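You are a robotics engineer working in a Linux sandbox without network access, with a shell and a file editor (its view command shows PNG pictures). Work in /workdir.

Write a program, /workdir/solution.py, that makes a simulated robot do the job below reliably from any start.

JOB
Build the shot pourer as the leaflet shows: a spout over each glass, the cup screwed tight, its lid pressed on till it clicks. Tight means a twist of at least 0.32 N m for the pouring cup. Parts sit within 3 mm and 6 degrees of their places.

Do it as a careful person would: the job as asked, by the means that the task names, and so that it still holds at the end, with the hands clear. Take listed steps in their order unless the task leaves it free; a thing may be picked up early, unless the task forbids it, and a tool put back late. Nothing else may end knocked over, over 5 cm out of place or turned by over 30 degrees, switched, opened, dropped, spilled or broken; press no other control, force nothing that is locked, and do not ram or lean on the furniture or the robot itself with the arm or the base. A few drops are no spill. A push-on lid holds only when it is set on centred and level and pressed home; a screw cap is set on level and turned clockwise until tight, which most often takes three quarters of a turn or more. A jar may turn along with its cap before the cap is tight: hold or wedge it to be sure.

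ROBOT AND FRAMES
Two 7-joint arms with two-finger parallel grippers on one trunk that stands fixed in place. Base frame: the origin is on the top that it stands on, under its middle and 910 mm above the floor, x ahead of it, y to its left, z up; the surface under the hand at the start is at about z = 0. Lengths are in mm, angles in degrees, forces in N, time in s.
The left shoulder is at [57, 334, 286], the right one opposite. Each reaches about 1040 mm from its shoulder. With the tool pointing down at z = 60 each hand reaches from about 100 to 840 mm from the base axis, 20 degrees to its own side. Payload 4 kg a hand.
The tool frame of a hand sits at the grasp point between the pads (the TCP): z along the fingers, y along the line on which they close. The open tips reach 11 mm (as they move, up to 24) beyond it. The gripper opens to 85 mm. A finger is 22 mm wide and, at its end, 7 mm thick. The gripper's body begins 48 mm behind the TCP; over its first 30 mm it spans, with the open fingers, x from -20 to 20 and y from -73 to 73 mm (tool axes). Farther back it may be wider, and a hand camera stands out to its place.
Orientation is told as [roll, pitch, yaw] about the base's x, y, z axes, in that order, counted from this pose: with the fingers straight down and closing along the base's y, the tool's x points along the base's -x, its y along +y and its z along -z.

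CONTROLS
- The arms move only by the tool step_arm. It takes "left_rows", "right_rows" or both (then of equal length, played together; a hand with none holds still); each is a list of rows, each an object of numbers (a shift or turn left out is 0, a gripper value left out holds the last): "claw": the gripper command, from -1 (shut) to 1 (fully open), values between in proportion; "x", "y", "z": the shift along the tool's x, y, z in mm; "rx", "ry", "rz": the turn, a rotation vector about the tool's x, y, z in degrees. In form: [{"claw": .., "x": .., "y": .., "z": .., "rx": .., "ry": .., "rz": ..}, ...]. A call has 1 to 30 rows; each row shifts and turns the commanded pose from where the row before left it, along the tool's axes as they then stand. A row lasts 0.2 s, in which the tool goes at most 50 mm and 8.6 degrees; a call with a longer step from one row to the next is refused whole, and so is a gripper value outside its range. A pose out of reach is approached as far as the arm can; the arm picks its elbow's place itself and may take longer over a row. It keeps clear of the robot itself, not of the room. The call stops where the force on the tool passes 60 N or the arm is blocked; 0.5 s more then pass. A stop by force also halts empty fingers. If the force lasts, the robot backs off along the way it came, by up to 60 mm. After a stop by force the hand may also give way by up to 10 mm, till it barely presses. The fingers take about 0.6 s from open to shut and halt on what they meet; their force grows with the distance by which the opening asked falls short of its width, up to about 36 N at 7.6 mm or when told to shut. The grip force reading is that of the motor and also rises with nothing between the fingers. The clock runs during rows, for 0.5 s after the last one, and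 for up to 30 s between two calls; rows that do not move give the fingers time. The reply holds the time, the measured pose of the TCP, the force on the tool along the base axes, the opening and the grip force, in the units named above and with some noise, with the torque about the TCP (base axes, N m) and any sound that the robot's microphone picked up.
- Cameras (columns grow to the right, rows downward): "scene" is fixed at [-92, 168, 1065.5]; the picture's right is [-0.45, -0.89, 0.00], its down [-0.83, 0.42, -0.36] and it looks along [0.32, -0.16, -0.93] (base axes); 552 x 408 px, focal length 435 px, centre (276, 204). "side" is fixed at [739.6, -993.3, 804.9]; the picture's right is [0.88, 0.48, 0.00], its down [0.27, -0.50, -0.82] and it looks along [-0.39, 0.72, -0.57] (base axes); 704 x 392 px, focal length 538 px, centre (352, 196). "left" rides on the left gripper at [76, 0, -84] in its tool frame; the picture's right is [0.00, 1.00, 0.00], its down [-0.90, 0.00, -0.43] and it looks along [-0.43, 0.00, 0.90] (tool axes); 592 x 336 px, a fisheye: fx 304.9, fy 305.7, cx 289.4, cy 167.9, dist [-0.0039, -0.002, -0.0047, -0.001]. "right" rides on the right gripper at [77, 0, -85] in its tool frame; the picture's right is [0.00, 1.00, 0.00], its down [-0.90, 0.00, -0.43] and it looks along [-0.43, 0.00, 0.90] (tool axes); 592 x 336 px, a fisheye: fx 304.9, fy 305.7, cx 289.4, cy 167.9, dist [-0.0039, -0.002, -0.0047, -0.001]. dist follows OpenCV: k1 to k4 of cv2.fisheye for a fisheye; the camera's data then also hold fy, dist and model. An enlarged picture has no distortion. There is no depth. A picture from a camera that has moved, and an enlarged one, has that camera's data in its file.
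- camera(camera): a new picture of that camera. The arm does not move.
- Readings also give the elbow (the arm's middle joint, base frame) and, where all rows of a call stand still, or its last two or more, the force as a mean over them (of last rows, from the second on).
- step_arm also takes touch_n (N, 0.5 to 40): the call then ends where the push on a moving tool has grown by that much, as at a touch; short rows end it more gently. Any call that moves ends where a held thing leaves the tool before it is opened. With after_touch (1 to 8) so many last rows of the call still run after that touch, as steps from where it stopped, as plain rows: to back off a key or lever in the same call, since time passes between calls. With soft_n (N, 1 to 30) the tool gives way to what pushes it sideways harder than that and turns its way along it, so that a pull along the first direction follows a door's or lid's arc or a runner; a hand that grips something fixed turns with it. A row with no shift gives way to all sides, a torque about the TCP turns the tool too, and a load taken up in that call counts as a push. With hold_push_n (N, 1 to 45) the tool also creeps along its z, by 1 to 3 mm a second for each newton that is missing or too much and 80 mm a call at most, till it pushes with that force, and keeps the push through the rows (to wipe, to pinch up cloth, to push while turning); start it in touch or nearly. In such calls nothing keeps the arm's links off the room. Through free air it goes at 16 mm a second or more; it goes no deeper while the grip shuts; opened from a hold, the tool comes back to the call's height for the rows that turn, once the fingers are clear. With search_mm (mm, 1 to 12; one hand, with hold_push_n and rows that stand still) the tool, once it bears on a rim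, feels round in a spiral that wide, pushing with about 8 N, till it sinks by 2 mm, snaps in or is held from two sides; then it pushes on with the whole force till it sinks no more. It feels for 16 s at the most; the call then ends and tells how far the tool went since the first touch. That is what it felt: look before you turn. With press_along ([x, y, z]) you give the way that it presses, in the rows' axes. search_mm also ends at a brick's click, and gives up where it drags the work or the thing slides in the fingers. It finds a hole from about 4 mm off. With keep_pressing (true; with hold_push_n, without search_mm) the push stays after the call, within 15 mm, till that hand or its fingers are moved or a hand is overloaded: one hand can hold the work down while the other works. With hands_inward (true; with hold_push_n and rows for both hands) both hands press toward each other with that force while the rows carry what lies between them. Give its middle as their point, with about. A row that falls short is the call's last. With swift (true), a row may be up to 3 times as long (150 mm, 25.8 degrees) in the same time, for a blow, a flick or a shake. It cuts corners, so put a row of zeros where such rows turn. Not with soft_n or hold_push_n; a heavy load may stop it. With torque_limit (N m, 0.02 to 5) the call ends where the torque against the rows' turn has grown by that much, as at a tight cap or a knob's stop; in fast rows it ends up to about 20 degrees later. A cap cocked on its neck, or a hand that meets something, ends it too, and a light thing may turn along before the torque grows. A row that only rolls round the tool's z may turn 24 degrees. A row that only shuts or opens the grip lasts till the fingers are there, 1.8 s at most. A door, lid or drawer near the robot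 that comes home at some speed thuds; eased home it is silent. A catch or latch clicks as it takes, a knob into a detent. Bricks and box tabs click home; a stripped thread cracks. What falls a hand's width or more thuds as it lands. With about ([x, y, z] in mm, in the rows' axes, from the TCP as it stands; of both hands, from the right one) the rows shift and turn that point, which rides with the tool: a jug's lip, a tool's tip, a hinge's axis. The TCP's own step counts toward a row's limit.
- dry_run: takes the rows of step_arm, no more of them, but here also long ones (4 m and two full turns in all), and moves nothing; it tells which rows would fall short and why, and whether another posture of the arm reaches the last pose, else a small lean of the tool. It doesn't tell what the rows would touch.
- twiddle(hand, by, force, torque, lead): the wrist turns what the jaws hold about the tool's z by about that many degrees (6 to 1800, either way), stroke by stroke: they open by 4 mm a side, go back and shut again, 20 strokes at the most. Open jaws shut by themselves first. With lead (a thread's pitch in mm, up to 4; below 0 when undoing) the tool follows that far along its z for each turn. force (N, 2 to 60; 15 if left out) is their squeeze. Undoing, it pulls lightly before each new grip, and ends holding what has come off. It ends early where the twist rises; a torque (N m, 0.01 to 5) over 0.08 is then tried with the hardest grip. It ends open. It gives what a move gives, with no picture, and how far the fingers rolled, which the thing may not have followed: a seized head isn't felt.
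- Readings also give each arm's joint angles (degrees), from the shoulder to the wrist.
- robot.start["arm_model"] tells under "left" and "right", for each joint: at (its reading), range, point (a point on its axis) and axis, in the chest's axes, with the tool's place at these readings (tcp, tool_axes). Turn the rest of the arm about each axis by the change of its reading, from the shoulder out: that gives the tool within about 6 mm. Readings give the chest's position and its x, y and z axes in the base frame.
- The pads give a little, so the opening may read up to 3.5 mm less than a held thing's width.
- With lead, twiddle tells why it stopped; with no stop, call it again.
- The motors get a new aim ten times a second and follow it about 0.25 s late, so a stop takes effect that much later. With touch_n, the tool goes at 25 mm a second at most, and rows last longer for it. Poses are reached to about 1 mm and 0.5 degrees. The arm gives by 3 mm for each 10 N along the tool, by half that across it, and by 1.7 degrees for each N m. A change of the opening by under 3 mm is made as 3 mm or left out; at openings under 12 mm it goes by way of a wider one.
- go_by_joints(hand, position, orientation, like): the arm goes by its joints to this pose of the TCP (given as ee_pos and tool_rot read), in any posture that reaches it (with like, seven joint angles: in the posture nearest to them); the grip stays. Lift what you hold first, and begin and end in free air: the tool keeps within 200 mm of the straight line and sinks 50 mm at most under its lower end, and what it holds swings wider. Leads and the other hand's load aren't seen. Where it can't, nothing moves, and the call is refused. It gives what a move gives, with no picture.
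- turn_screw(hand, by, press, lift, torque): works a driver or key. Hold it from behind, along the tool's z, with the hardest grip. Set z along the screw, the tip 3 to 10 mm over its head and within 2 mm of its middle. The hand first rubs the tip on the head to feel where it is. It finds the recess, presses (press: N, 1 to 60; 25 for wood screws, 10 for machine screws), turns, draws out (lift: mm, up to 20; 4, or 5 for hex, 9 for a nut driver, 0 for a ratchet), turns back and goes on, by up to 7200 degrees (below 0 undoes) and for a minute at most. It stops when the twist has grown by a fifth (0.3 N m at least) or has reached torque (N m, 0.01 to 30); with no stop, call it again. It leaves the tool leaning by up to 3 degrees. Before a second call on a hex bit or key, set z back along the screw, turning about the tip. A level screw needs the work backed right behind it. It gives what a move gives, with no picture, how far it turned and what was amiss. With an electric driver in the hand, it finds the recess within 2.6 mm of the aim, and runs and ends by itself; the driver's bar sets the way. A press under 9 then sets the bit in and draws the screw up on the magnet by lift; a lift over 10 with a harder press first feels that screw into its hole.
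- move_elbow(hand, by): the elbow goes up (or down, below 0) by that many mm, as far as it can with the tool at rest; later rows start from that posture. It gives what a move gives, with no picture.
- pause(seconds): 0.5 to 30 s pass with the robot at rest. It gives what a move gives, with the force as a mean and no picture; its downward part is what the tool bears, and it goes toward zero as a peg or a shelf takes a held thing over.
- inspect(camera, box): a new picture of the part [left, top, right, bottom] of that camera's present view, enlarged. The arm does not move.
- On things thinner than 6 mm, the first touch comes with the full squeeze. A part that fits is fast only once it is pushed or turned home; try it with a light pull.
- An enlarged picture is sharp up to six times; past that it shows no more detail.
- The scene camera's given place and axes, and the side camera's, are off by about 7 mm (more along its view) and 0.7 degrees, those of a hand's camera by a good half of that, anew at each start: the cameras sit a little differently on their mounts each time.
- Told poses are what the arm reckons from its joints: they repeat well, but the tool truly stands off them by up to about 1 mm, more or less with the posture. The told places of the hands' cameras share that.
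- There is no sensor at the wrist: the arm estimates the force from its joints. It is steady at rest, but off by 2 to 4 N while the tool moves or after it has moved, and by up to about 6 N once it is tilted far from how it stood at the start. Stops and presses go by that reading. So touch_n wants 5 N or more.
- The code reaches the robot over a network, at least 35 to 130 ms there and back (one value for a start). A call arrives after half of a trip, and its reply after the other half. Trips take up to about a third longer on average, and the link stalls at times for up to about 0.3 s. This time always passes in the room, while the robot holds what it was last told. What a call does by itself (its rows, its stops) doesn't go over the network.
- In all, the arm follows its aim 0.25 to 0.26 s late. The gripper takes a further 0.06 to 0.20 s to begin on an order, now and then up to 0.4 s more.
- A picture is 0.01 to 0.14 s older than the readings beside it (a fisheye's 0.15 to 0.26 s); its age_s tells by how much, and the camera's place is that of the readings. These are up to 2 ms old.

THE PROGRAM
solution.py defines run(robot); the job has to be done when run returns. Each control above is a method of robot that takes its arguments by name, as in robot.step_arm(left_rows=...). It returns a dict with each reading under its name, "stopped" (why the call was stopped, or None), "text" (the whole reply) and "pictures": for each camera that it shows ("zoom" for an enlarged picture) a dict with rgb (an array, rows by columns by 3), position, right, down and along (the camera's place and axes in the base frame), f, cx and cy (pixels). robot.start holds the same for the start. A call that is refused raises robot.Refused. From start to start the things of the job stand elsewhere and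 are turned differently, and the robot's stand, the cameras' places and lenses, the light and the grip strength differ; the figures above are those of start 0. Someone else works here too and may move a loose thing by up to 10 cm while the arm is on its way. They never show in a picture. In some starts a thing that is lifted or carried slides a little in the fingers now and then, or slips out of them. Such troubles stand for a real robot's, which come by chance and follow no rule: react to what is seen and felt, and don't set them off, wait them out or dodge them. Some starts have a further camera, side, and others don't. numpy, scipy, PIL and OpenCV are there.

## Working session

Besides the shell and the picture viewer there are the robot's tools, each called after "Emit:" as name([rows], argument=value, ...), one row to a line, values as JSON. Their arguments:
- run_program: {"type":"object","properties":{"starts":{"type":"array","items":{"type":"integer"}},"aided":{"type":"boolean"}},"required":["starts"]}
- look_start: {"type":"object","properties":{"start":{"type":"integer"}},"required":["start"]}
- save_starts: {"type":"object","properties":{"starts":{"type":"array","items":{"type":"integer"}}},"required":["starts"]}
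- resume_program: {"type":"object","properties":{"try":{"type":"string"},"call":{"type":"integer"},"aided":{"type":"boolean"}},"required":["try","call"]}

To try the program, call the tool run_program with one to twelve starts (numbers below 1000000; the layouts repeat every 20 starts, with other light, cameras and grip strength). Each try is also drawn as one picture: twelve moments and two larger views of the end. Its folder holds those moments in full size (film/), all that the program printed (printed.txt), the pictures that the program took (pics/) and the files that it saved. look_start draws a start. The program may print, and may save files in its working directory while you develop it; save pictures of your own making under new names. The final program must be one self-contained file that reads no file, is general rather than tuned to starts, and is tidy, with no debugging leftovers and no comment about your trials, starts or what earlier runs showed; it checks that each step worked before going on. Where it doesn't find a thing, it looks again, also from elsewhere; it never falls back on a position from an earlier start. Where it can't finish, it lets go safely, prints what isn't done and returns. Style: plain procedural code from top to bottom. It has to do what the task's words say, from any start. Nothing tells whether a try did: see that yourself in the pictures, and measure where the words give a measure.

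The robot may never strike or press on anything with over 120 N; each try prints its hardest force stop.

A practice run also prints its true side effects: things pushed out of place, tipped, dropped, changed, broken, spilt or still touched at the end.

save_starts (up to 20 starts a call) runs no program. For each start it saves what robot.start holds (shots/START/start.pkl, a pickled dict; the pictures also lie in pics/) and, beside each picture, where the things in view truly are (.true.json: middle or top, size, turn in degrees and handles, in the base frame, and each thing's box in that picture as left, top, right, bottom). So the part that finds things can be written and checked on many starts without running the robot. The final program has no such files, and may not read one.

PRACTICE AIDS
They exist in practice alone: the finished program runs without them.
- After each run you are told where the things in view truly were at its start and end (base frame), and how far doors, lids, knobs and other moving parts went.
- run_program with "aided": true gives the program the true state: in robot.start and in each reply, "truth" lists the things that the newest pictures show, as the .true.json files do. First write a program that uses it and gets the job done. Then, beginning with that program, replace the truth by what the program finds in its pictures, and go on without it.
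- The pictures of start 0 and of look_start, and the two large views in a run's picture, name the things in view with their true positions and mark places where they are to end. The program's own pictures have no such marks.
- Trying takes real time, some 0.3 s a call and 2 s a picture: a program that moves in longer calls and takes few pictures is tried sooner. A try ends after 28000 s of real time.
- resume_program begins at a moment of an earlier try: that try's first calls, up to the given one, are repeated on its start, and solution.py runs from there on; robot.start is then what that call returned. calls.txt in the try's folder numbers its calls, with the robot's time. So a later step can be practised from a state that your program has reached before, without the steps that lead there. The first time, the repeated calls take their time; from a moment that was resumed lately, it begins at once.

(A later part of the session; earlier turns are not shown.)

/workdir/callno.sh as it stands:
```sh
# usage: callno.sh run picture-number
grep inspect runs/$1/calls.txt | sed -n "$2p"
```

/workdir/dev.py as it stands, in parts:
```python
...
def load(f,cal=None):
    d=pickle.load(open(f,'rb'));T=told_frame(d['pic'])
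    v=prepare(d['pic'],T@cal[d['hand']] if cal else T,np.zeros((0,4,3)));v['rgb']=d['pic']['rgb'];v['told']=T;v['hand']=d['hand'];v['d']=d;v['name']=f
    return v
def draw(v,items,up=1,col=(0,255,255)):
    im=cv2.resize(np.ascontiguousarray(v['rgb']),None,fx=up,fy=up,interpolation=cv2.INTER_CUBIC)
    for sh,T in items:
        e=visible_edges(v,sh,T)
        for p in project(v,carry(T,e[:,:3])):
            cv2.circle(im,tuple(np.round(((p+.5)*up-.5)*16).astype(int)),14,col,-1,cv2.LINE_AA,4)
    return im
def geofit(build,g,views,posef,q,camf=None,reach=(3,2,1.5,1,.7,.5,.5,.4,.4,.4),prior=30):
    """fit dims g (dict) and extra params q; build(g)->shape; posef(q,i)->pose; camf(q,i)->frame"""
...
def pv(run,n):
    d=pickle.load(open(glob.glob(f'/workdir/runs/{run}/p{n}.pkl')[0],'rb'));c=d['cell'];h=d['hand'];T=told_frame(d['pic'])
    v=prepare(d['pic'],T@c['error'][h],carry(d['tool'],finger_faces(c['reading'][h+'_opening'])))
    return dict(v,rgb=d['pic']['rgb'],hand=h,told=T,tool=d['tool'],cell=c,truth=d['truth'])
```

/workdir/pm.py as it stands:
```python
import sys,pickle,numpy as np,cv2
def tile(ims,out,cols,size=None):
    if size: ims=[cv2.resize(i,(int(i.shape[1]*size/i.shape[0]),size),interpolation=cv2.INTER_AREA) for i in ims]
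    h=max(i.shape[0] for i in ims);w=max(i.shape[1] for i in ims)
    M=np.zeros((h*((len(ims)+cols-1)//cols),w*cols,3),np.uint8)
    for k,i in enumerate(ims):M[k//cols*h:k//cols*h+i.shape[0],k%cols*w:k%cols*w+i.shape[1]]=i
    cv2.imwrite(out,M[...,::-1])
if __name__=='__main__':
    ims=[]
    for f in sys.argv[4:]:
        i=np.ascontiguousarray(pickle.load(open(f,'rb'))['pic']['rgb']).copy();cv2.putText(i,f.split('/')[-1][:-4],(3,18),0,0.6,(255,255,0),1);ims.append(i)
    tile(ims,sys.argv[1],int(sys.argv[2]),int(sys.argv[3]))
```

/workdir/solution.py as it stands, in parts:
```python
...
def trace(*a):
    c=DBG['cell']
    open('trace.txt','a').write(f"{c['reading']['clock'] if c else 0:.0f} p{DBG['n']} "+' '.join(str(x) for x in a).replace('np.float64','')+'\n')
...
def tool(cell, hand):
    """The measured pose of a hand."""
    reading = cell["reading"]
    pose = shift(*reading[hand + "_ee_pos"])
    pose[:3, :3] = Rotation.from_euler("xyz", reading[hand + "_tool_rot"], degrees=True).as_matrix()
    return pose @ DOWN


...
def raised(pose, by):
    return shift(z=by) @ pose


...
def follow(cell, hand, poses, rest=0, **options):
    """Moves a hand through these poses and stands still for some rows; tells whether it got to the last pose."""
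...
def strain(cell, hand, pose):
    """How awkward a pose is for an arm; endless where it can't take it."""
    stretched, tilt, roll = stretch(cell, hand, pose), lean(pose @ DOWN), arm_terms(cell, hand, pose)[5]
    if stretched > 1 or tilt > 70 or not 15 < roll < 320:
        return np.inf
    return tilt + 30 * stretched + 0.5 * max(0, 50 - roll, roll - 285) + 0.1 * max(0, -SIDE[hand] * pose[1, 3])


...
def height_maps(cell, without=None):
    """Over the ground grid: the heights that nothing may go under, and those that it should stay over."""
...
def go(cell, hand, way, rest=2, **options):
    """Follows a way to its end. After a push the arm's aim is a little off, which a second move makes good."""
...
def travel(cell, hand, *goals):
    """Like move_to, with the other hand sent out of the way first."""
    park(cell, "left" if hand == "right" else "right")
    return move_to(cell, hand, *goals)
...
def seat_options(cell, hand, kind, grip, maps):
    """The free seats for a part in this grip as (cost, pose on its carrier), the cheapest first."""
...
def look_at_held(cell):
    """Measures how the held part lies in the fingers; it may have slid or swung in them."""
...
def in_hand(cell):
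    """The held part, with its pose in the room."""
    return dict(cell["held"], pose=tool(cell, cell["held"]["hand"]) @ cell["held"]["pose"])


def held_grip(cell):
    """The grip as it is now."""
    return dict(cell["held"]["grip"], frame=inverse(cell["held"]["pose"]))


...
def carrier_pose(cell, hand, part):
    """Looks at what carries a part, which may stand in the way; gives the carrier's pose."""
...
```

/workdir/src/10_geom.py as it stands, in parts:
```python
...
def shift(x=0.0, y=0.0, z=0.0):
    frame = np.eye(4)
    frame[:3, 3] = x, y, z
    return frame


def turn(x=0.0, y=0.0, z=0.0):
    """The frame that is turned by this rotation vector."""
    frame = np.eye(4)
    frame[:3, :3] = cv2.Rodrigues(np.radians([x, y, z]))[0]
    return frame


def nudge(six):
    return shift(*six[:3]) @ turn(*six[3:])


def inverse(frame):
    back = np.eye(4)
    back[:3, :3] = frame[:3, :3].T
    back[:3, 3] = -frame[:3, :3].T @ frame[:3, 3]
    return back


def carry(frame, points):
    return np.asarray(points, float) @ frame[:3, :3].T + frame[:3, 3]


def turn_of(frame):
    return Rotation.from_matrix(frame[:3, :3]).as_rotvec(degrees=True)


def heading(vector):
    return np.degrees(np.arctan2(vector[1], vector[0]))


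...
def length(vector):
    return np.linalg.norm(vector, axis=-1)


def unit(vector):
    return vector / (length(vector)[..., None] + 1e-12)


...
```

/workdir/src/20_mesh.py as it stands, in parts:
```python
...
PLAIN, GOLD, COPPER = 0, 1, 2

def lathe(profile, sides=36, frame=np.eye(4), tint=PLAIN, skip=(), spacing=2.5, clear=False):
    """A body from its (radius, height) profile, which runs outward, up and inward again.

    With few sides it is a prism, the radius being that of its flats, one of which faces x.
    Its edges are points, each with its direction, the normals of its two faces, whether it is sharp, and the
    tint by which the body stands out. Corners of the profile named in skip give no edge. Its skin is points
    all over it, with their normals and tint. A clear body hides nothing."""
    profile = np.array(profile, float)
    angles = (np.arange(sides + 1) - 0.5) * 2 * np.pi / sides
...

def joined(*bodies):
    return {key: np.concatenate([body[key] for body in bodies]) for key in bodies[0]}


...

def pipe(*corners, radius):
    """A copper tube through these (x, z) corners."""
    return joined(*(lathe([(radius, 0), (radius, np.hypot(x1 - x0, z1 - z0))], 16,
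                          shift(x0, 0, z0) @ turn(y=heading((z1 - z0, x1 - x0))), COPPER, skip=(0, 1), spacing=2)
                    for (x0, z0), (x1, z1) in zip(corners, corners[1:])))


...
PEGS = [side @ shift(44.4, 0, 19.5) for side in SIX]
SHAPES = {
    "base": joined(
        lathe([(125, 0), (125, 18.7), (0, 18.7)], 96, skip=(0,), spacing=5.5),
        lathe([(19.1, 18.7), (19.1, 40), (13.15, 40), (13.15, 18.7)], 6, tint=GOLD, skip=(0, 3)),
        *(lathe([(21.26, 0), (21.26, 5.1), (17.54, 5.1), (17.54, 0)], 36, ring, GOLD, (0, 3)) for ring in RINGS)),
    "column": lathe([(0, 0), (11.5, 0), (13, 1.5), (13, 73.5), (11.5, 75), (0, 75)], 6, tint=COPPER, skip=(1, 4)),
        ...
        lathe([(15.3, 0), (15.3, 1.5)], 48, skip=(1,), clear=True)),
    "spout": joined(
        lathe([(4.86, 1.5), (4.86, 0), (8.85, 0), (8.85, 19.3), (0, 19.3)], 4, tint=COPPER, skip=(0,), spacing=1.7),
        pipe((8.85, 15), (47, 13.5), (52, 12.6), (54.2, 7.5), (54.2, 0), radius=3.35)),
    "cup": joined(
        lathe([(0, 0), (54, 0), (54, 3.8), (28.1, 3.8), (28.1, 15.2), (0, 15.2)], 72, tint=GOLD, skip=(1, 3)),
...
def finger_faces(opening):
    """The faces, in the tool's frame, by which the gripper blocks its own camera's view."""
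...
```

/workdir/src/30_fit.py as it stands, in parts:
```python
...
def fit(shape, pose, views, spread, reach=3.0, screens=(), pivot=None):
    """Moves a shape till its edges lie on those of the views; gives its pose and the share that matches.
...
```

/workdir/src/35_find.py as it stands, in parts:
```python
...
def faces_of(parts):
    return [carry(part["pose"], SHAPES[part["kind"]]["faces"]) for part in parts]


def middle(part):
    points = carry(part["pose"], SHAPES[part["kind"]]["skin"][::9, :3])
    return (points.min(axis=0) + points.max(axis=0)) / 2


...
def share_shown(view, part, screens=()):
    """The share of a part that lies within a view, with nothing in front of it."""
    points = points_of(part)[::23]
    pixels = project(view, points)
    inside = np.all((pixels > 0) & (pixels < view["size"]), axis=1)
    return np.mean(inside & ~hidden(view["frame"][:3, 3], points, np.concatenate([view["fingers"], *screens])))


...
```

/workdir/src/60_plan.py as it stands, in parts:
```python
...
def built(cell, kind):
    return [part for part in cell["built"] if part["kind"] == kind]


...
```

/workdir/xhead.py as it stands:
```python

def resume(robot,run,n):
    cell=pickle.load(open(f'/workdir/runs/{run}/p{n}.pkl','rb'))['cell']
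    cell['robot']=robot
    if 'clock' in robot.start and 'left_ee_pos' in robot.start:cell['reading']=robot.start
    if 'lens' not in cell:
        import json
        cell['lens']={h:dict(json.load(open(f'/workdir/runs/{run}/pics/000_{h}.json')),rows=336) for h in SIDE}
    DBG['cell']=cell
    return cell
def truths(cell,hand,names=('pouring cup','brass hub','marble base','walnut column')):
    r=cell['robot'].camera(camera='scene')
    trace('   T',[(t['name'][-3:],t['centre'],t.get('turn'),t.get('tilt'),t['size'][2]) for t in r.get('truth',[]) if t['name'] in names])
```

```bash
cd /workdir && cat > t7.py <<'E'
from dev import *
for n in range(2,33,2):
    v=pv('013_start0',n);c=v['cell'];hub=built(c,'hub')[0]
    sp=dict(c['held'],pose=v['tool']@c['held']['pose'])
    scr=faces_of([o for o in c['built'] if o is not hub]+[sp])
    T,s=fit(SHAPES['hub'],hub['pose'],[v],(2,2,1,1,1,1.5),3.0,scr)
    T2,s2=fit(SHAPES['hub'],T,[v],(5,5,5,3,3,3),2.0,scr)
    b=c['built'][0];B,sb=fit(SHAPES['base'],b['pose'],[v],(3,3,3,.1,.1,1),3.0,faces_of(c['built'][1:]+[sp]))
    pg=min((T@p for p in PEGS),key=lambda p:length(p[:2,3]-sp['pose'][:2,3]))
    print(n,'hub',T[:3,3],T[:2,2]*57,round(s,2),'free',T2[:3,3],T2[:2,2]*57,'base',B[:3,3]-b['pose'][:3,3],'peg',pg[:3,3],'held',c['held']['pose'][:3,3],c['held']['pose'][:2,2]*57)
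print(b['pose'][:3,3],c['error']['right'][:3,3],turn_of(c['error']['right']))
E
python t7.py
```

```text
2 hub [339.1   19.93  88.92] [ 0.01 -0.17] 0.77 free [339.1   19.94  88.93] [ 0.03 -0.22] base [-0.45 -0.22 -0.02] peg [339.5  -24.53 108.29] held [-1.61  0.62 37.92] [1.49 0.03]
4 hub [338.46  20.39  88.83] [-0.03 -0.14] 0.78 free [338.46  20.4   88.84] [-0.01 -0.21] base [-0.57 -0.01 -0.11] peg [338.37 -24.06 108.21] held [-1.4   0.59 37.65] [1.5  0.24]
6 hub [338.36  20.25  88.71] [-0.03 -0.15] 0.77 free [338.36  20.26  88.71] [-0.02 -0.22] base [-0.77  0.08 -0.21] peg [338.43 -24.2  108.09] held [-0.9   0.6  37.54] [-2.26  0.32]
8 hub [338.48  20.32  88.97] [-0.03 -0.14] 0.81 free [338.47  20.33  88.99] [-0.04 -0.19] base [-0.48  0.01  0.07] peg [338.68 -24.13 108.36] held [-1.15  0.59 37.71] [-1.76  0.34]
10 hub [339.11  21.08  89.2 ] [-0.25  0.04] 0.79 free [339.11  21.09  89.22] [-0.27  0.  ] base [0.02 0.37 0.27] peg [299.85   0.19 108.55] held [-1.46  0.49 37.96] [1.11 0.51]
12 hub [339.03  20.63  89.04] [-0.27  0.06] 0.76 free [339.04  20.64  89.06] [-0.31  0.01] base [-0.1   0.17  0.15] peg [298.96   1.34 108.37] held [-1.48  0.46 37.97] [1.36 0.59]
14 hub [339.    20.73  88.98] [-0.29  0.12] 0.77 free [339.01  20.74  89.01] [-0.36  0.07] base [-0.09  0.24  0.12] peg [298.72   1.88 108.32] held [-1.49  0.44 37.95] [1.46 0.65]
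16 hub [338.91  20.67  88.9 ] [-0.21 -0.  ] 0.76 free [338.92  20.68  88.91] [-0.23 -0.04] base [-0.03  0.21 -0.03] peg [299.74  -0.36 108.26] held [-1.49  0.43 37.96] [1.47 0.7 ]
18 hub [338.74  19.78  88.8 ] [ 0.26 -0.05] 0.73 free [338.72  19.79  88.82] [ 0.28 -0.18] base [-0.72 -0.43 -0.15] peg [375.74  -4.91 108.11] held [-1.25  0.43 37.46] [1.18 0.76]
20 hub [339.25  19.75  88.84] [ 0.13 -0.03] 0.7 free [339.24  19.76  88.88] [ 0.23 -0.15] base [-0.4  -0.5  -0.08] peg [376.65  -4.26 108.24] held [-1.07  0.44 37.17] [1.27 0.84]
22 hub [338.92  19.7   89.18] [ 0.21 -0.06] 0.76 free [338.91  19.7   89.21] [ 0.22 -0.17] base [-0.47 -0.6   0.23] peg [376.41  -4.24 108.51] held [-0.97  0.42 36.98] [1.36 0.94]
24 hub [338.74  19.79  88.94] [0.24 0.01] 0.74 free [338.72  19.79  88.96] [ 0.24 -0.14] base [-0.52 -0.51 -0.01] peg [376.13  -4.3  108.28] held [-0.92  0.41 36.92] [1.37 0.98]
26 hub [339.76  20.92  89.24] [-0.22  0.26] 0.8 free [339.77  20.93  89.27] [-0.27  0.31] base [0.59 0.27 0.31] peg [302.21  44.82 108.48] held [-0.89  0.41 36.87] [1.84 1.13]
28 hub [339.32  20.86  89.01] [-0.18  0.29] 0.73 free [339.33  20.87  89.07] [-0.33  0.42] base [0.05 0.24 0.12] peg [302.21  45.42 108.27] held [-0.81  0.41 36.73] [1.94 1.22]
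30 hub [339.84  20.62  88.98] [-0.17  0.23] 0.73 free [339.85  20.62  89.01] [-0.29  0.33] base [0.46 0.24 0.12] peg [302.99  45.55 108.26] held [-0.86  0.37 36.99] [1.82 1.31]
32 hub [339.45  20.53  89.26] [-0.14  0.27] 0.74 free [339.45  20.53  89.3 ] [-0.21  0.27] base [0.19 0.08 0.39] peg [302.51  45.34 108.55] held [-0.85  0.38 37.02] [1.82 1.31]
[339.39  20.29  10.55] [ 1.54 -2.95 -5.28] [0.33 0.28 0.08]
```

```bash
cd /workdir && cat > t8.py <<'E'
from dev import *
ims=[]
for n in (3,11,21,29):
    v=pv('013_start0',n);c=pv('013_start0',n+1)['cell']
    T=v['tool']@c['held']['pose']
    ims+=[v['rgb'],draw(v,[(SHAPES['spout'],T)])]
    print(v['rgb'].shape,v['f'])
tile(ims,'v/a.png',4,520)
E
python t8.py
```

```text
(592, 592, 3) 1053.3
(592, 592, 3) 1061.8
(592, 592, 3) 1053.3
(592, 592, 3) 1045.8
```

View /workdir/v/a.png

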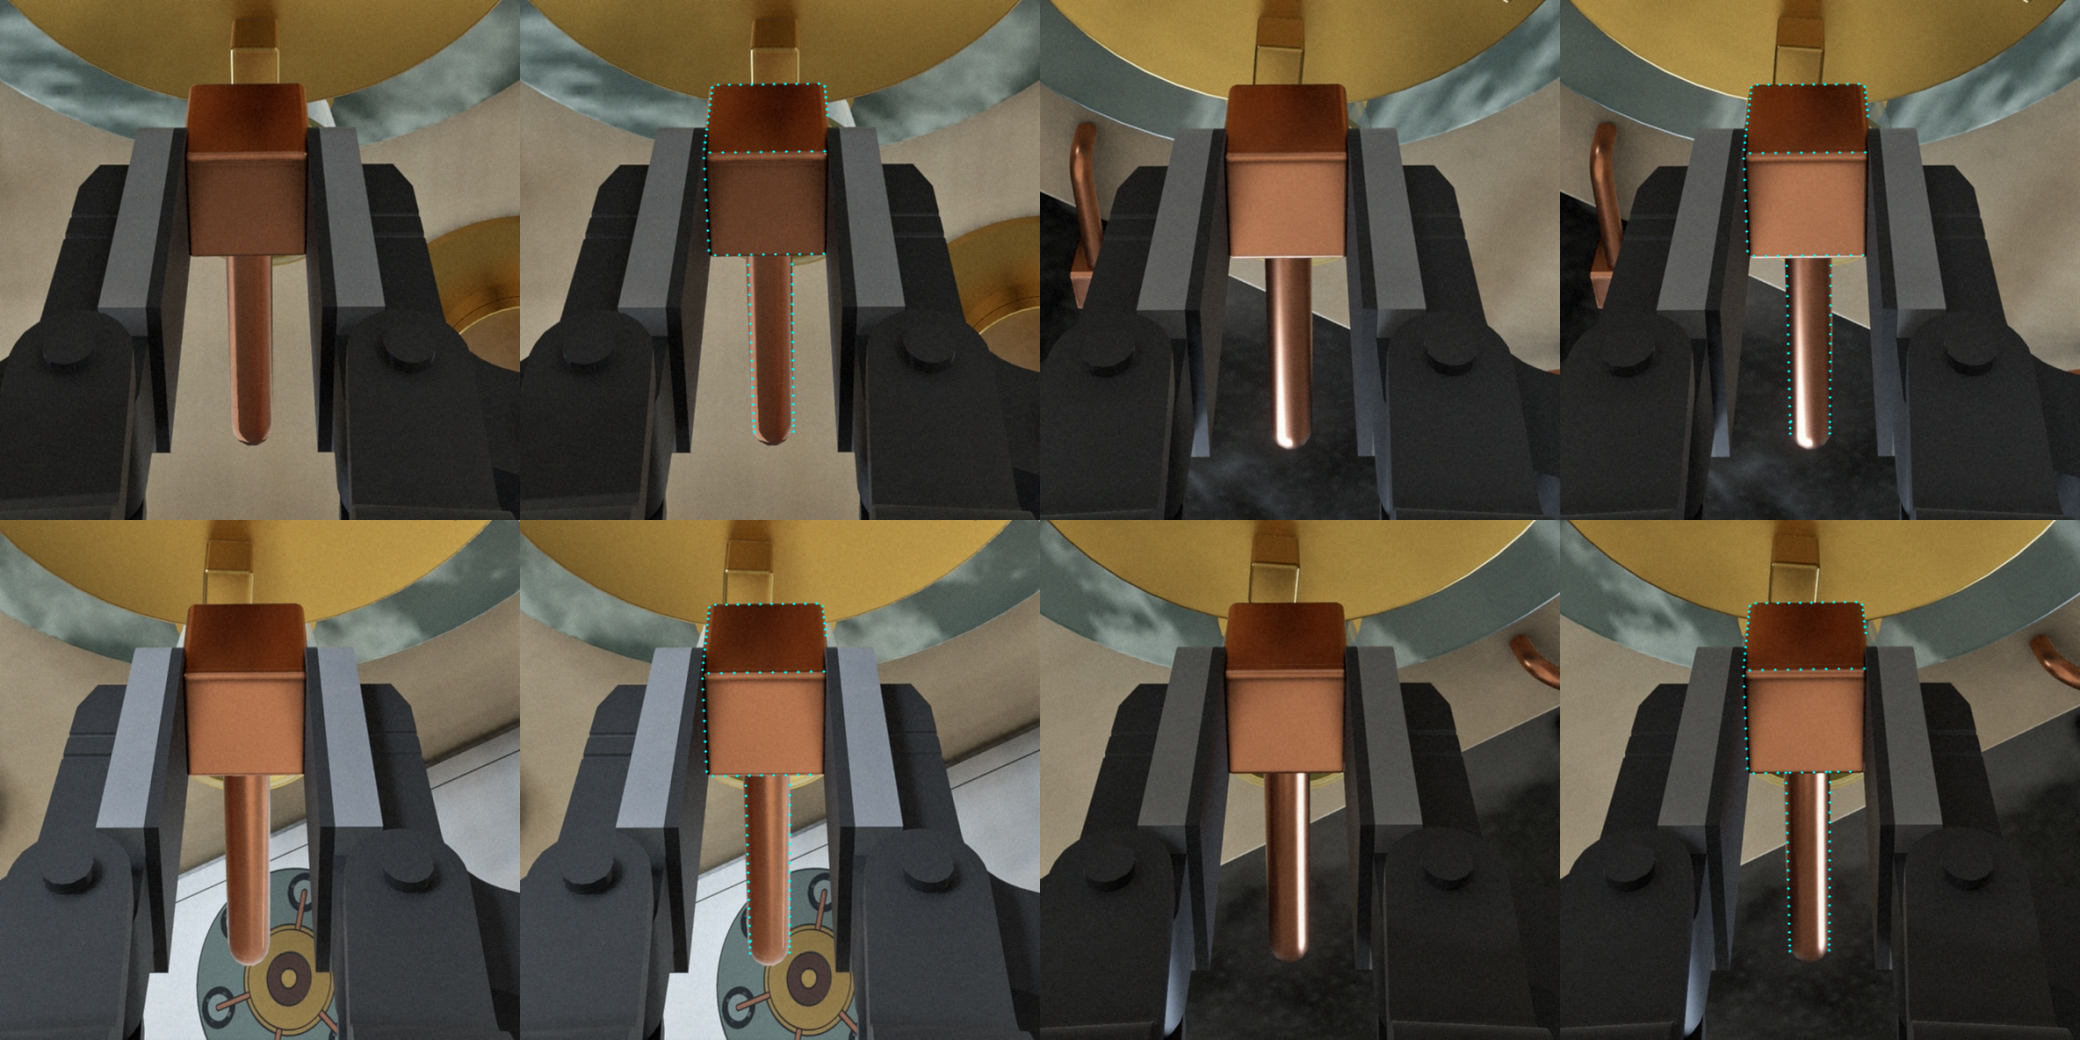

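```bash
cd /workdir && python - <<'E'
s=open('src/20_mesh.py').read()
a=s.index('def lathe(');b=s.index('def joined(')
s=s[:a]+'''def body(grid, tint=PLAIN, skip=(), rounded=(), spacing=2.5, clear=False):
    """A body whose surface runs through a row of closed loops of points.

    Its edges are points, each with its direction, the normals of its two faces, whether it is sharp, and the
    tint by which the body stands out. Loops named in skip give no edge; rounded ones show only as an outline.
    Its skin is points all over it, with their normals and tint. A clear body hides nothing."""
    sides = grid.shape[1] - 1
    faces = np.stack([grid[:-1, :-1], grid[:-1, 1:], grid[1:, 1:], grid[1:, :-1]], axis=2)
    normals = unit(np.cross(faces[:, :, 2] - faces[:, :, 0], faces[:, :, 3] - faces[:, :, 1]))
    edges, skin = [], []
    for i, loop in enumerate(grid):
        lines = []
        if np.ptp(loop, axis=0).any() and i not in skip:
            lines += [(*line, i not in rounded)
                      for line in zip(loop, loop[1:], normals[max(i - 1, 0)], normals[min(i, len(faces) - 1)])]
        if i < len(faces) and length((grid[i + 1] - loop)[1:].mean(axis=0)) > 1.6:
            lines += [(*line, sides <= 6) for line in zip(loop, grid[i + 1], np.roll(normals[i], 1, axis=0), normals[i])]
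        for start, end, one, other, sharp in lines:
            count = max(round(length(end - start) / spacing), length(end - start) > 0.6)
            edges += [[*(start + (k + 0.5) / count * (end - start)), *unit(end - start), *one, *other, sharp, tint]
                      for k in range(int(count))]
    for lower, upper, facing in zip(grid, grid[1:], normals):
        for loop in np.linspace(lower, upper, int(length(upper - lower).max() / spacing) + 2):
            run = np.r_[0, np.cumsum(length(np.diff(loop, axis=0)) + 1e-9)]
            places = np.interp(np.linspace(0, run[-1], int(run[-1] / spacing) + 1, endpoint=False), run, range(sides + 1))
            skin.append(np.column_stack([*(np.interp(places, range(sides + 1), column) for column in loop.T),
                                         facing[places.astype(int)], np.full(len(places), tint)]))
    return {"edges": np.array(edges), "faces": faces.reshape(-1, 4, 3)[:0 if clear else None], "skin": np.vstack(skin)}


def polygon(sides):
    """The closed loop whose flats lie at a radius of 1, one of them facing x."""
    angles = (np.arange(sides + 1) - 0.5) * 2 * np.pi / sides
    return np.column_stack([np.cos(angles), np.sin(angles), 0 * angles]) / np.cos(np.pi / sides)


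def lathe(profile, sides=36, frame=np.eye(4), **options):
    """A round body or a prism from its (radius, height) profile, which runs outward, up and inward again."""
    return body(carry(frame, [radius * polygon(sides) + (0, 0, height) for radius, height in profile]), **options)


'''+s[b:]
a=s.index('def pipe(');b=s.index('SIX = ')
s=s[:a]+'''def copper_block(half, height, rounding):
    """A square block with rounded edges."""
    quarter = np.radians([0, 30, 60, 90])
    loops = []
    for level, angle in [(rounding, -angle) for angle in quarter[::-1]] + [(height - rounding, angle) for angle in quarter]:
        corner = half - rounding + rounding * max(np.cos(angle), 0.01) * np.column_stack([np.cos(quarter), np.sin(quarter)])
        corner = np.column_stack([corner, np.full(4, level + rounding * np.sin(angle))])
        loops.append(np.vstack([carry(turn(z=90 * k), corner) for k in range(5)])[:17])
    return body(np.array([loops[0] * (0, 0, 1), *loops, loops[-1] * (0, 0, 1)]), COPPER, rounded=range(10), spacing=1.7)


def copper_tube(start, bend, bend_radius, end, radius):
    """A tube that runs along x from a start (x, z), then round a bend's centre (x, z) and down to the height end."""
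    frames = [shift(start[0], 0, start[1]) @ turn(y=90)]
    frames += [shift(bend[0], 0, bend[1]) @ turn(y=angle) @ shift(-bend_radius) for angle in (90, 112.5, 135, 157.5, 180)]
    frames += [shift(bend[0] + bend_radius, 0, end) @ turn(y=180)]
    return body(np.array([carry(frame, radius * polygon(16)) for frame in frames]), COPPER, (0,), range(6), spacing=2)


'''+s[b:]
s=s.replace('36, ring, GOLD, (0, 3))','36, ring, tint=GOLD, skip=(0, 3))')
a=s.index('    "spout": joined(');b=s.index('    "cup": joined(')
s=s[:a]+'''    "spout": joined(copper_block(9, 20, 1), copper_tube((9, 15), (47.5, 7), 6.5, 0, 3.35)),
'''+s[b:]
import shutil;shutil.copy('src/20_mesh.py','old_mesh.py')
open('src/20_mesh.py','w').write(s)
E
cat > t8.py <<'E'
t0=__import__('time').time()
from dev import *
print(time.time()-t0,{k:[len(x) for x in s.values()] for k,s in SHAPES.items()})
g={};exec(open('src/10_geom.py').read()+open('old_mesh.py').read(),g);print({k:[len(x) for x in s.values()] for k,s in g['SHAPES'].items()})
ims=[]
for run,n in (('013_start0',3),('011_start5',84),('011_start5',83-1),('011_start5',94)):
    v=pv(run,n);c=pv(run,n+1)['cell']
    if c['held']:T=v['tool']@c['held']['pose']
    else:T=min([p['pose'] for p in c['loose']+c['built'] if p['kind']=='spout'],key=lambda T:length(T[:3,3]-v['tool'][:3,3]))
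    T,s=fit(SHAPES['spout'],T,[v],(2,2,2,3,3,3),1.5);print(s)
    ims+=[draw(v,[(SHAPES['spout'],T)])]
tile(ims,'v/a.png',4,500)
E
python t8.py
```

```text
0.5693578720092773 {'base': [1878, 858, 6786], 'column': [246, 30, 1478], 'hub': [1087, 474, 6880], 'glass': [1440, 192, 1773], 'spout': [1016, 240, 1716], 'cup': [3408, 360, 7423], 'lid': [600, 432, 2260]}
{'base': [1878, 858, 6786], 'column': [246, 30, 1478], 'hub': [1086, 474, 6868], 'glass': [1440, 192, 1773], 'spout': [612, 80, 1322], 'cup': [3408, 360, 7423], 'lid': [600, 432, 2260]}
0.8714806645214097
0.8854107011127715
0.21646219954622392
0.8433705071872554
```

View /workdir/v/a.png

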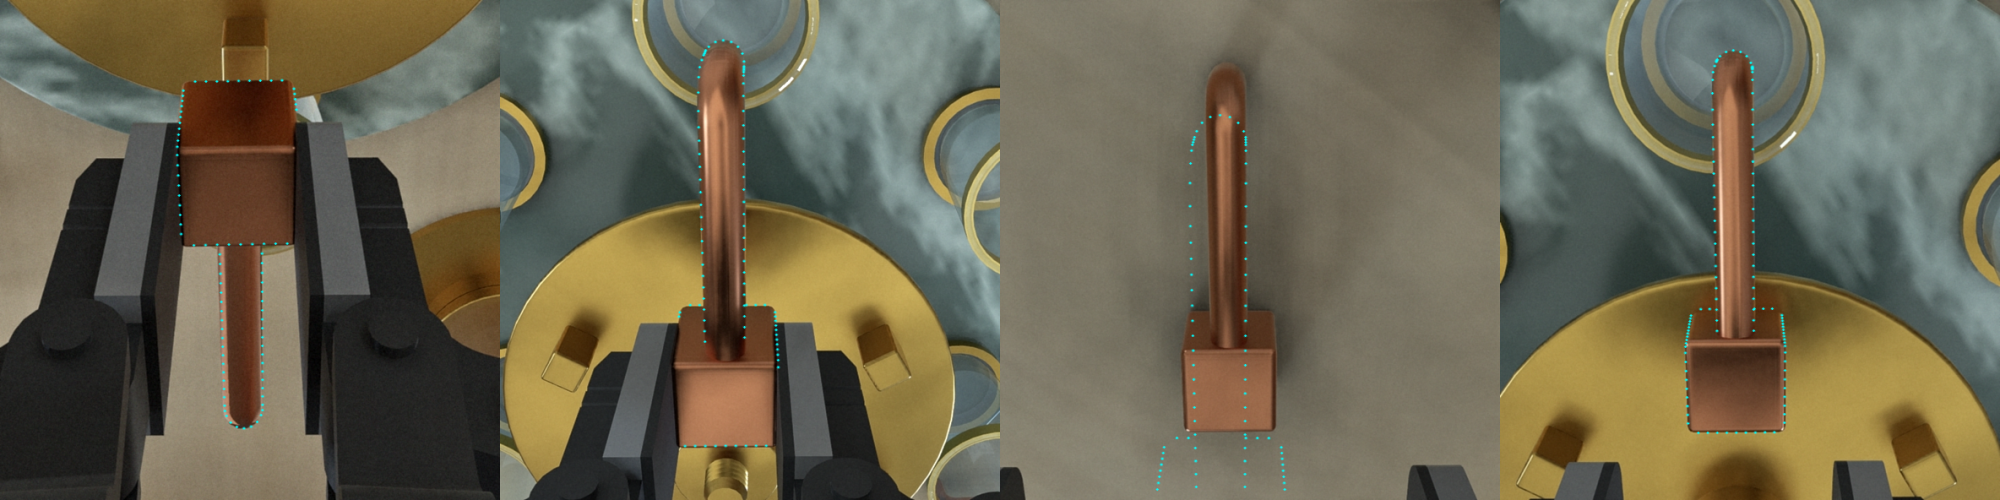

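```bash
cd /workdir && cat > g4.py <<'E'
from dev import *
pairs=[]
for run,rng in (('011_start5',range(82,150)),('011_start0',range(92,100)),('013_start0',range(1,32,4)),('011_start2',range(88,100,2))):
  for n in rng:
    try:v=pv(run,n);c=pv(run,n+1)['cell']
    except Exception:continue
    parts=[p for p in c['loose']+c['built']]
    if c['held'] and v['cell']['held'] and c['held']['hand']==v['hand']:parts.append(dict(c['held'],pose=v['tool']@c['held']['pose']))
    for p in parts:
        if p['kind']!='spout':continue
        scr=faces_of([o for o in parts if o is not p and length(middle(o)-middle(p))<120])
        if length(middle(p)-v['frame'][:3,3])>230 or share_shown(v,p,scr)<0.6:continue
        T,s=fit(SHAPES['spout'],p['pose'],[v],(2,2,2,3,3,3),2.0,scr)
        if s>0.78:
            d=carry(inverse(T),v['frame'][:3,3])
            pairs.append(({k:v[k] for k in ('frame','f','centre','size','fingers','dx','dy','tints','grain')},T,round(heading(d)),round(s,2)))
    if len(pairs)>150:break
print(len(pairs),[(p[2]) for p in pairs])
by={}
for p in pairs:by.setdefault(round(p[2]/30),[]).append(p)
sel=[p for k in by for p in by[k][::len(by[k])//5+1]]
print(len(sel))
pickle.dump(sel,open('/tmp/sel.pkl','wb'))
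E
python g4.py
cat > g5.py <<'E'
from dev import *
sel=pickle.load(open('/tmp/sel.pkl','rb'))
V=[p[0] for p in sel];n=len(V)
build=lambda g:joined(copper_block(9,g['h'],g['r']),copper_tube((9,g['z0']),(g['bx'],g['bz']),g['rb'],g['end'],g['rt']))
g=dict(h=20,r=1,z0=15,bx=47.5,bz=7,rb=6.5,end=0,rt=3.35)
posef=lambda q,i:sel[i][1]@nudge(q[6*i:6*i+6])
geofit(build,g,V,posef,np.zeros(6*n),reach=(1,.7,.5,.4,.4,.3,.3),prior=2.)
E
time python g5.py
```

```text
58 [-3, -4, -4, -4, -4, -4, -4, -4, -4, -2, 175, 175, 175, 175, -5, -4, -4, -1, 176, 176, -176, 175, -176, 177, -178, -178, 161, -178, -179, -180, -178, -178, 164, -178, 174, -149, -177, 168, -166, 179, 180, 179, 180, 180, 179, 180, 179, -180, -180, -180, -180, -179, -179, 177, 178, 178, 177, 178]
18
{'h': 20.39, 'r': 1.31, 'z0': 14.96, 'bx': 47.45, 'bz': 7.04, 'rb': 6.56, 'end': 0.03, 'rt': 3.39} [-0.08  0.06 -0.25  0.15  0.08 -0.03 -0.1   0.04 -0.26  0.07  0.07 -0.02 -0.08  0.01 -0.25] rms 0.069
real	0m2.629s
user	0m3.374s
sys	0m0.100s
```

```bash
cd /workdir && sed -i 's/>230 or share_shown(v,p,scr)<0.6/>340 or share_shown(v,p,scr)<0.5/; s/if s>0.78/if s>0.72/; s/if len(pairs)>150:break/pass/; s/range(92,100))/range(80,175))/; s/range(88,100,2)/range(84,135)/' g4.py && sed -i 's/pairs.append((.*/bk=round(heading(d)\/30);cnt[bk]=cnt.get(bk,0)+1\n            if cnt[bk]<6 or cnt[bk]%9==0:&/; s/^pairs=\[\]/pairs=[];cnt={}/' g4.py && time python g4.py && python g5.py
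```

```text
56 [-3, -4, -4, -4, -4, -4, -48, -44, 104, -108, 175, 175, 175, -44, 175, -78, -85, 135, 176, -176, -163, -176, -178, -173, -178, 161, -156, 144, 148, 179, -180, 164, -149, 48, 48, 112, 33, -178, -49, 180, 180, 72, -80, -88, 178, 82, -69, -87, 176, 1, 178, -36, -70, 21, 179, 177]
40
{'h': 20.39, 'r': 1.41, 'z0': 15.65, 'bx': 46.87, 'bz': 6.84, 'rb': 7.14, 'end': 0.34, 'rt': 3.35} [ 0.07  0.02 -0.07  0.18 -0.06 -0.    0.05  0.03 -0.14  0.07 -0.02 -0.03  0.05 -0.02  0.34] rms 0.08
real	0m14.819s
user	0m15.060s
sys	0m1.073s
```

```bash
cd /workdir && cat > t9.py <<'E'
from dev import *
def rep(shape,extra):
  out=[]
  for run,ns in (('013_start0',range(1,32,2)),('011_start5',(83,84,87,90)),('011_start2',(89,90,93,96,99,102))):
    R=[]
    for n in ns:
        v=pv(run,n);c=pv(run,n+1)['cell'];op=c['reading'][v['hand']+'_opening']
        v['fingers']=carry(v['tool'],finger_faces(op+extra))
        pivot=v['tool']@shift(z=14)
        T=v['tool']@c['held']['pose']
        for _ in range(2):T,s=fit(shape,T,[v],(2,0.7,2,1.5,4,4),2.0,pivot=pivot)
        P=inverse(v['tool'])@T;R.append([*P[:3,3],P[0,2]*57.3,s])
    R=np.array(R);print('  ',run,'z',R[:,2].round(1),'x',R[:,0].round(1),'pitch',R[:,3].round(1),'s',R[:,4].mean().round(2))
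for name,sh in (('a',joined(copper_block(9,20.4,1.4),copper_tube((9,15.6),(46.9,6.85),7.1,0.3,3.35))),('b',joined(copper_block(9,20,1.0),copper_tube((9,15.6),(46.9,6.85),7.1,0.3,3.35)))):
    for extra in (0,1.5):
        print(name,extra);rep(sh,extra)
E
python t9.py
```

```text
a 0
   013_start0 z [36.9 37.1 37.4 37.5 37.3 37.6 37.6 37.6 37.  37.1 36.9 37.  36.6 36.5 37.3 37.4] x [-0.5 -0.6 -0.4 -0.6 -0.7 -0.8 -0.8 -0.8 -0.5 -0.5 -0.4 -0.5 -0.2 -0.1 -0.5 -0.6] pitch [ 0.5  0.7 -2.5 -2.   1.3  1.2  1.2  1.3  0.9  0.9  0.8  0.9  0.6  0.5  1.   1.1] s 0.84
   011_start5 z [29.5 29.9 29.4 29.5] x [1.5 1.3 1.4 1.4] pitch [0.5 1.6 1.3 1.2] s 0.89
   011_start2 z [29.9 29.5 29.5 29.5 29.5 29.5] x [-3.  -2.8 -2.6 -2.6 -2.5 -2.6] pitch [-1.6 -2.4 -3.8 -3.7 -3.8 -3.8] s 0.92
a 1.5
   013_start0 z [37.3 37.2 37.6 37.6 37.3 37.6 37.6 37.6 37.  37.1 36.9 37.  37.5 36.5 37.3 37.5] x [-0.6 -0.7 -0.5 -0.6 -0.7 -0.8 -0.8 -0.8 -0.5 -0.5 -0.4 -0.5 -0.8 -0.1 -0.6 -0.6] pitch [-0.6  0.9 -2.6 -2.2  1.3  1.2  1.2  1.2  0.9  1.   0.9  0.9  1.3  0.5  1.   1.1] s 0.79
   011_start5 z [29.6 30.1 30.  29.7] x [1.5 1.3 1.2 1.3] pitch [0.3 1.1 1.6 1.2] s 0.86
   011_start2 z [30.1 29.6 29.5 29.6 29.5 29.6] x [-3.2 -2.8 -2.6 -2.7 -2.6 -2.6] pitch [-1.5 -2.4 -3.7 -3.7 -3.8 -3.7] s 0.9
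b 0
   013_start0 z [37.1 37.1 37.3 37.4 37.6 37.9 37.9 37.9 37.3 37.3 37.2 37.2 36.9 36.7 37.6 37.7] x [-0.8 -0.7 -0.7 -0.8 -1.1 -1.2 -1.2 -1.2 -0.9 -0.8 -0.8 -0.8 -0.5 -0.4 -0.9 -0.9] pitch [ 0.5  0.6 -1.  -0.7  1.3  1.2  1.2  1.3  0.9  0.9  0.9  0.9  0.6  0.5  1.1  1.2] s 0.85
   011_start5 z [29.4 29.9 29.8 29.3] x [1.5 1.4 1.3 1.4] pitch [0.7 0.7 1.8 1.6] s 0.9
   011_start2 z [30.1 29.8 29.7 29.8 29.7 29.8] x [-3.4 -3.1 -2.9 -3.  -2.8 -2.9] pitch [-1.6 -2.4 -3.8 -3.7 -3.8 -3.8] s 0.91
b 1.5
   013_start0 z [37.4 37.6 37.6 37.7 37.6 37.9 37.9 37.9 37.3 37.4 37.4 37.3 37.8 36.8 37.7 37.8] x [-0.8 -1.  -0.7 -0.9 -1.  -1.2 -1.2 -1.2 -0.8 -0.9 -0.9 -0.8 -1.1 -0.4 -0.9 -1. ] pitch [-0.4  0.9 -2.3 -1.6  1.3  1.2  1.2  1.3  0.9  1.   1.   0.9  1.2  0.5  1.1  1.2] s 0.81
   011_start5 z [29.4 30.  30.  29.5] x [1.5 1.4 1.3 1.3] pitch [0.5 0.3 1.  1.1] s 0.88
   011_start2 z [30.6 29.8 29.7 29.9 29.7 30.1] x [-3.7 -3.1 -2.9 -3.  -2.9 -3.2] pitch [-1.4 -2.4 -3.8 -3.6 -3.8 -3.6] s 0.89
```

```bash
cd /workdir && sed -i 's/copper_block(9, 20, 1), copper_tube((9, 15), (47.5, 7), 6.5, 0, 3.35)/copper_block(9, 20.4, 1.4), copper_tube((9, 15.6), (46.9, 6.85), 7.1, 0.3, 3.35)/' src/20_mesh.py && cat > x5.py <<'E'

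def over_peg(home, side, apart, height, tilt):
    """A spout's pose with one outer corner of its hole lowest, so far off its peg's top corner."""
    return (home @ shift(4.5 + apart, side * (4.5 + apart), 12.8 + height) @ turn(-side * tilt, tilt)
            @ shift(-4.86, -side * 4.86))

def corner_at(cell,home,side):
    c=carry(inverse(home)@in_hand(cell)['pose'],(4.86,side*4.86,0))
    return (np.array([c[0]-4.5,side*c[1]-4.5,c[2]-12.8])).round(1)

def run(robot):
    cell=resume(robot,*WHERE)
    held=cell['held'];hand=held['hand']
    rng=np.random.default_rng(1)
    T=22
    for trial in range(24):
      try:
        options = [pose for _, pose in seat_options(cell, hand, 'spout', held_grip(cell), height_maps(cell))]
        place=options[trial//6%len(options)]
        travel(cell,hand,raised(built(cell,'hub')[0]['pose']@place@inverse(held['pose']),35))
        look_at_held(cell)
        home = carrier_pose(cell, hand, in_hand(cell)) @ place
        dip=(1,1.7,2.4,3.1,3.8,4.5)[trial%6]
        back=inverse(held['pose'])
        costs=[strain(cell,hand,over_peg(home,s,3.5,0,T)@back) for s in (1,-1)]
        side=(1,-1)[(trial+trial//6)%2] if max(costs)<70 else (1,-1)[int(np.argmin(costs))]
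        at=lambda *a:over_peg(home,side,*a)@back
        log=[]
        go(cell,hand,line(cell['aim'][hand],at(9,5,T))+[at(9,1,T)]+line(at(9,-dip,T),at(3.5,-dip,T),3),rest=0);log.append(corner_at(cell,home,side))
        cell['aim'][hand]=tool(cell,hand)
        go(cell,hand,[at(e,-dip,T) for e in (2,.8,-.5,-1.8)],rest=0);log.append(corner_at(cell,home,side))
        log.append(cell['reading'][hand+'_contact_force'])
        go(cell,hand,[at(np.interp(t,(0,5,T),(0,-1,-1.8)),-dip-np.interp(t,(0,10,T),(1,.5,0)),t) for t in np.linspace(T,0,9)[1:]],rest=0);log.append(corner_at(cell,home,side))
        log.append(cell['reading'][hand+'_contact_force'])
        goal=home@back
        aim=cell['aim'][hand]
        follow(cell,hand,line(aim,raised(goal,2.5),3),touch_n=6)
        trace('TRY',trial,dip,side,np.round(costs),*log,'STOP' if cell['reading']['stopped'] else 'ok',(tool(cell,hand)-goal)[:3,3].round(1))
        go(cell,hand,line(cell['aim'][hand],raised(goal,16),4)+[raised(goal,35)])
      except RuntimeError as e:
        trace('ERR',e);break
E
(cat src/[0-9]*.py xhead.py x5.py; echo "WHERE=('011_start0',95)") > solution.py
```

```text
(no output)
```

Emit:
resume_program(try="011_start0", call=314, aided=false)

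```text
start 0: the program ran to its end; ended at 682 s after 216 calls; force stops 0; side effects: sp spout5 is still touched; picture: runs/015_start0/film.png
truly, at the start (base frame, mm): marble base middle [339.0, 20.0, 29.0], turned -90.0 degrees; walnut column middle [530.0, 349.0, 47.0], turned 139.0 degrees; brass hub middle [304.0, 395.0, 35.0], turned -90.0 degrees; shot glass middle [172.0, 137.0, 37.0], turned 107.0 degrees; copper spout middle [169.0, 0.0, 15.0], turned 31.0 degrees; shot glass middle [279.0, 211.0, 37.0], turned 107.0 degrees; copper spout middle [290.0, -376.0, 19.0], turned -40.0 degrees; shot glass middle [407.0, 406.0, 37.0], turned -109.0 degrees; copper spout middle [179.0, -156.0, 19.0], turned -51.0 degrees; shot glass middle [533.0, 287.0, 37.0], turned -101.0 degrees; copper spout middle [194.0, -317.0, 19.0], turned 101.0 degrees; shot glass middle [355.0, 196.0, 37.0], turned -79.0 degrees; copper spout middle [294.0, -205.0, 19.0], turned -157.0 degrees; shot glass middle [455.0, 282.0, 37.0], turned -156.0 degrees; copper spout middle [368.0, -375.0, 19.0], turned -123.0 degrees; pouring cup middle [430.0, -196.0, 57.0], turned 82.0 degrees
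truly, at the end (base frame, mm): marble base middle [340.0, 20.0, 29.0], turned -90.0 degrees; walnut column middle [340.0, 20.0, 66.0], turned 148.0 degrees; brass hub middle [340.0, 20.0, 113.0], turned -155.0 degrees; shot glass middle [254.0, 69.0, 57.0], turned 167.0 degrees; copper spout middle [169.0, 0.0, 15.0], turned 31.0 degrees; shot glass middle [339.0, 119.0, 57.0], turned -73.0 degrees; copper spout middle [290.0, -376.0, 19.0], turned -40.0 degrees; shot glass middle [255.0, -29.0, 57.0], turned 132.0 degrees; copper spout middle [179.0, -156.0, 19.0], turned -51.0 degrees; shot glass middle [340.0, -78.0, 57.0], turned -86.0 degrees; copper spout middle [194.0, -317.0, 19.0], turned 101.0 degrees; shot glass middle [425.0, 70.0, 57.0], turned 102.0 degrees; copper spout middle [283.0, 60.0, 153.0], turned 146.0 degrees; shot glass middle [425.0, -29.0, 57.0], turned 144.0 degrees; copper spout middle [403.0, -332.0, 19.0], turned -123.0 degrees; pouring cup middle [430.0, -196.0, 57.0], turned 82.0 degrees
```

```bash
cd /workdir; grep -E 'TRY|ERR' runs/015_start0/trace.txt | cut -c1-250
```

```text
404 p2 TRY 0 1 1 [31. 50.] [ 3.   3.9 -0.9] [-1.4 -2.3 -0.8] [1.1, -1.7, 1.3] [ 0.1  0.1 -2.3] [0.8, -0.1, 0.7] ok [ 0.3 -0.4  2.1]
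417 p4 TRY 1 1.7 -1 [44. 32.] [ 3.1  3.6 -2.2] [-0.7 -1.9 -0.7] [0.1, -1.9, -0.6] [ 0.6 -0.2 -2.4] [1.8, -2.0, 1.2] ok [-0.4  0.4  1.5]
429 p6 TRY 2 2.4 1 [28. 41.] [ 3.7  3.9 -1.7] [-2.2 -1.6 -2.9] [1.1, -1.2, -0.9] [-0.7 -0.1 -4.1] [-0.3, 0.0, -1.0] ok [-0.2 -0.3  2.2]
441 p8 TRY 3 3.1 -1 [34. 30.] [ 3.6  3.5 -3.2] [-1.2 -2.2 -2.9] [0.7, -0.2, -1.4] [-0.2  0.2 -3.9] [1.7, -0.5, -1.2] ok [-0.4  0.1  2.7]
453 p10 TRY 4 3.8 1 [28. 41.] [ 3.   3.5 -3.8] [-1.6 -1.2 -3.6] [1.3, -2.3, 1.0] [-0.6  0.1 -4.3] [1.1, -0.3, -1.0] ok [-0.7  0.1  2. ]
466 p12 TRY 5 4.5 -1 [32. 30.] [ 3.6  4.  -4.8] [-1.6 -2.3 -4.3] [0.6, -1.3, -1.4] [ 0.3  0.3 -5.3] [0.1, 0.1, -0.7] ok [-0.3  0.1  2.1]
479 p14 TRY 6 1 -1 [28. 41.] [ 2.8  3.4 -0.7] [-1.1 -1.6 -0.7] [-1.1, -1.5, 2.0] [ 0.   0.3 -2. ] [-0.2, 0.7, 1.4] STOP [ 0.5 -0.2 10.3]
489 p16 TRY 7 1.7 1 [28. 42.] [ 3.2  3.8 -1.9] [-1.1 -1.8 -1. ] [1.3, -1.6, 0.4] [ 0.4 -0.7 -2. ] [1.4, -1.7, 0.9] STOP [-0.8 -0.4  9. ]
501 p18 TRY 8 2.4 -1 [28. 41.] [ 3.1  3.4 -2.3] [-1.3 -1.7 -2.9] [-1.3, 0.0, -1.1] [-0.1  0.1 -3.1] [0.6, 0.3, -1.5] ok [0.4 0.2 2.2]
512 p20 TRY 9 3.1 1 [28. 42.] [ 3.4  4.  -2.7] [-1.7 -1.7 -3.1] [1.1, 0.2, -0.6] [-0.8 -0.3 -4.4] [0.8, -1.2, -1.9] ok [-0.  -0.1  2.5]
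524 p22 TRY 10 3.8 -1 [28. 40.] [ 3.7  3.9 -4.4] [-1.6 -2.2 -3.2] [-1.3, -1.5, -0.5] [-1.2  0.6 -4.7] [0.2, -0.1, -1.1] ok [-0.6 -0.2  3. ]
535 p24 TRY 11 4.5 1 [28. 42.] [ 4.2  3.1 -5.3] [-1.8 -0.7 -3.8] [1.4, -2.1, -1.7] [-0.7 -0.  -5.3] [1.0, -0.1, -0.2] ok [-0.6  0.3  3.5]
547 p26 TRY 12 1 1 [32. 31.] [ 3.6  3.6 -1.4] [-1.4 -1.5 -0.2] [-2.2, -0.9, -0.1] [-0.5  0.1 -1. ] [-0.9, -0.8, 0.4] STOP [ 0.4  0.7 11.8]
558 p28 TRY 13 1.7 -1 [28. 31.] [ 3.1  3.7 -2.7] [-0.7 -1.3 -0.2] [-1.7, 1.4, 2.8] [-0.4 -0.6 -2.8] [-0.5, 0.0, -0.6] ok [ 0.1 -0.1  2.4]
569 p30 TRY 14 2.4 1 [28. 31.] [ 3.4  4.  -2. ] [-0.2 -1.6 -1.8] [-3.1, -2.8, 2.3] [ 0.1 -0.4 -2.9] [-1.1, -1.7, 2.2] STOP [-0.6  0.1  9.2]
582 p32 TRY 15 3.1 -1 [30. 29.] [ 3.9  2.9 -3.1] [-2.6 -1.3 -3.4] [1.0, -1.3, -1.7] [-0.3  0.1 -3.9] [0.6, 1.3, -0.1] ok [-0.1 -0.2  2. ]
596 p34 TRY 16 3.8 1 [27. 30.] [ 3.2  3.3 -4.1] [-0.8 -1.5 -4.1] [-1.4, -0.6, -1.5] [-0.4  0.6 -4.8] [1.3, 0.7, -0.4] ok [0.7 0.4 2.7]
610 p36 TRY 17 4.5 -1 [33. 29.] [ 4.   3.9 -4.5] [-1.9 -1.9 -3.9] [0.8, -1.7, -0.6] [-0.4 -0.2 -5.7] [0.8, 0.4, -1.6] ok [-0.1 -0.3  2.3]
625 p38 TRY 18 1 -1 [31. 38.] [ 3.9  3.5 -0.9] [-2.2 -1.2 -0.5] [2.0, 2.3, 0.7] [-0.5 -0.2 -1.9] [0.7, 0.9, -1.0] ok [-0.3 -0.3  1.7]
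636 p40 TRY 19 1.7 1 [31. 39.] [ 3.5  3.4 -1.1] [-1.6 -1.8 -2.7] [-1.6, 1.6, -0.6] [ 0.1  0.2 -3.1] [0.5, 1.4, -1.4] ok [ 0.  -0.1  2.3]
647 p42 TRY 20 2.4 -1 [30. 38.] [ 3.7  4.3 -2.3] [-1.7 -2.6 -2.6] [1.4, 1.6, 0.2] [-0.2 -0.7 -3.8] [0.7, 0.5, -0.8] ok [-0.5  0.5  2. ]
658 p44 TRY 21 3.1 1 [30. 39.] [ 3.5  3.7 -3.1] [-1.5 -1.3 -3. ] [-2.3, 0.6, -1.3] [-0.3 -0.6 -4.4] [0.9, 0.2, -0.2] ok [-0.7 -0.3  2.5]
669 p46 TRY 22 3.8 -1 [30. 39.] [ 2.9  3.8 -3.5] [-1.  -2.2 -4.5] [1.0, 2.5, -0.5] [ 0.   0.1 -4.1] [0.0, 1.7, -0.2] ok [-0.4  0.1  2.3]
680 p48 TRY 23 4.5 1 [30. 39.] [ 3.4  3.6 -4.8] [-1.4 -1.4 -4.3] [-1.2, -0.3, -1.3] [-0.6  0.5 -6. ] [-0.8, 0.7, -2.7] ok [-0.3  0.1  3.2]
```

```bash
cd /workdir && sh callno.sh 011_start5 84; sed -i 's/dip=(1,1.7,2.4,3.1,3.8,4.5)/dip=(2.4,3.1,3.8,4.5,5.2,5.9)/' x5.py; (cat src/[0-9]*.py xhead.py x5.py; echo "WHERE=('011_start5',84)") > solution.py
```

```text
279 343.5 s inspect
```

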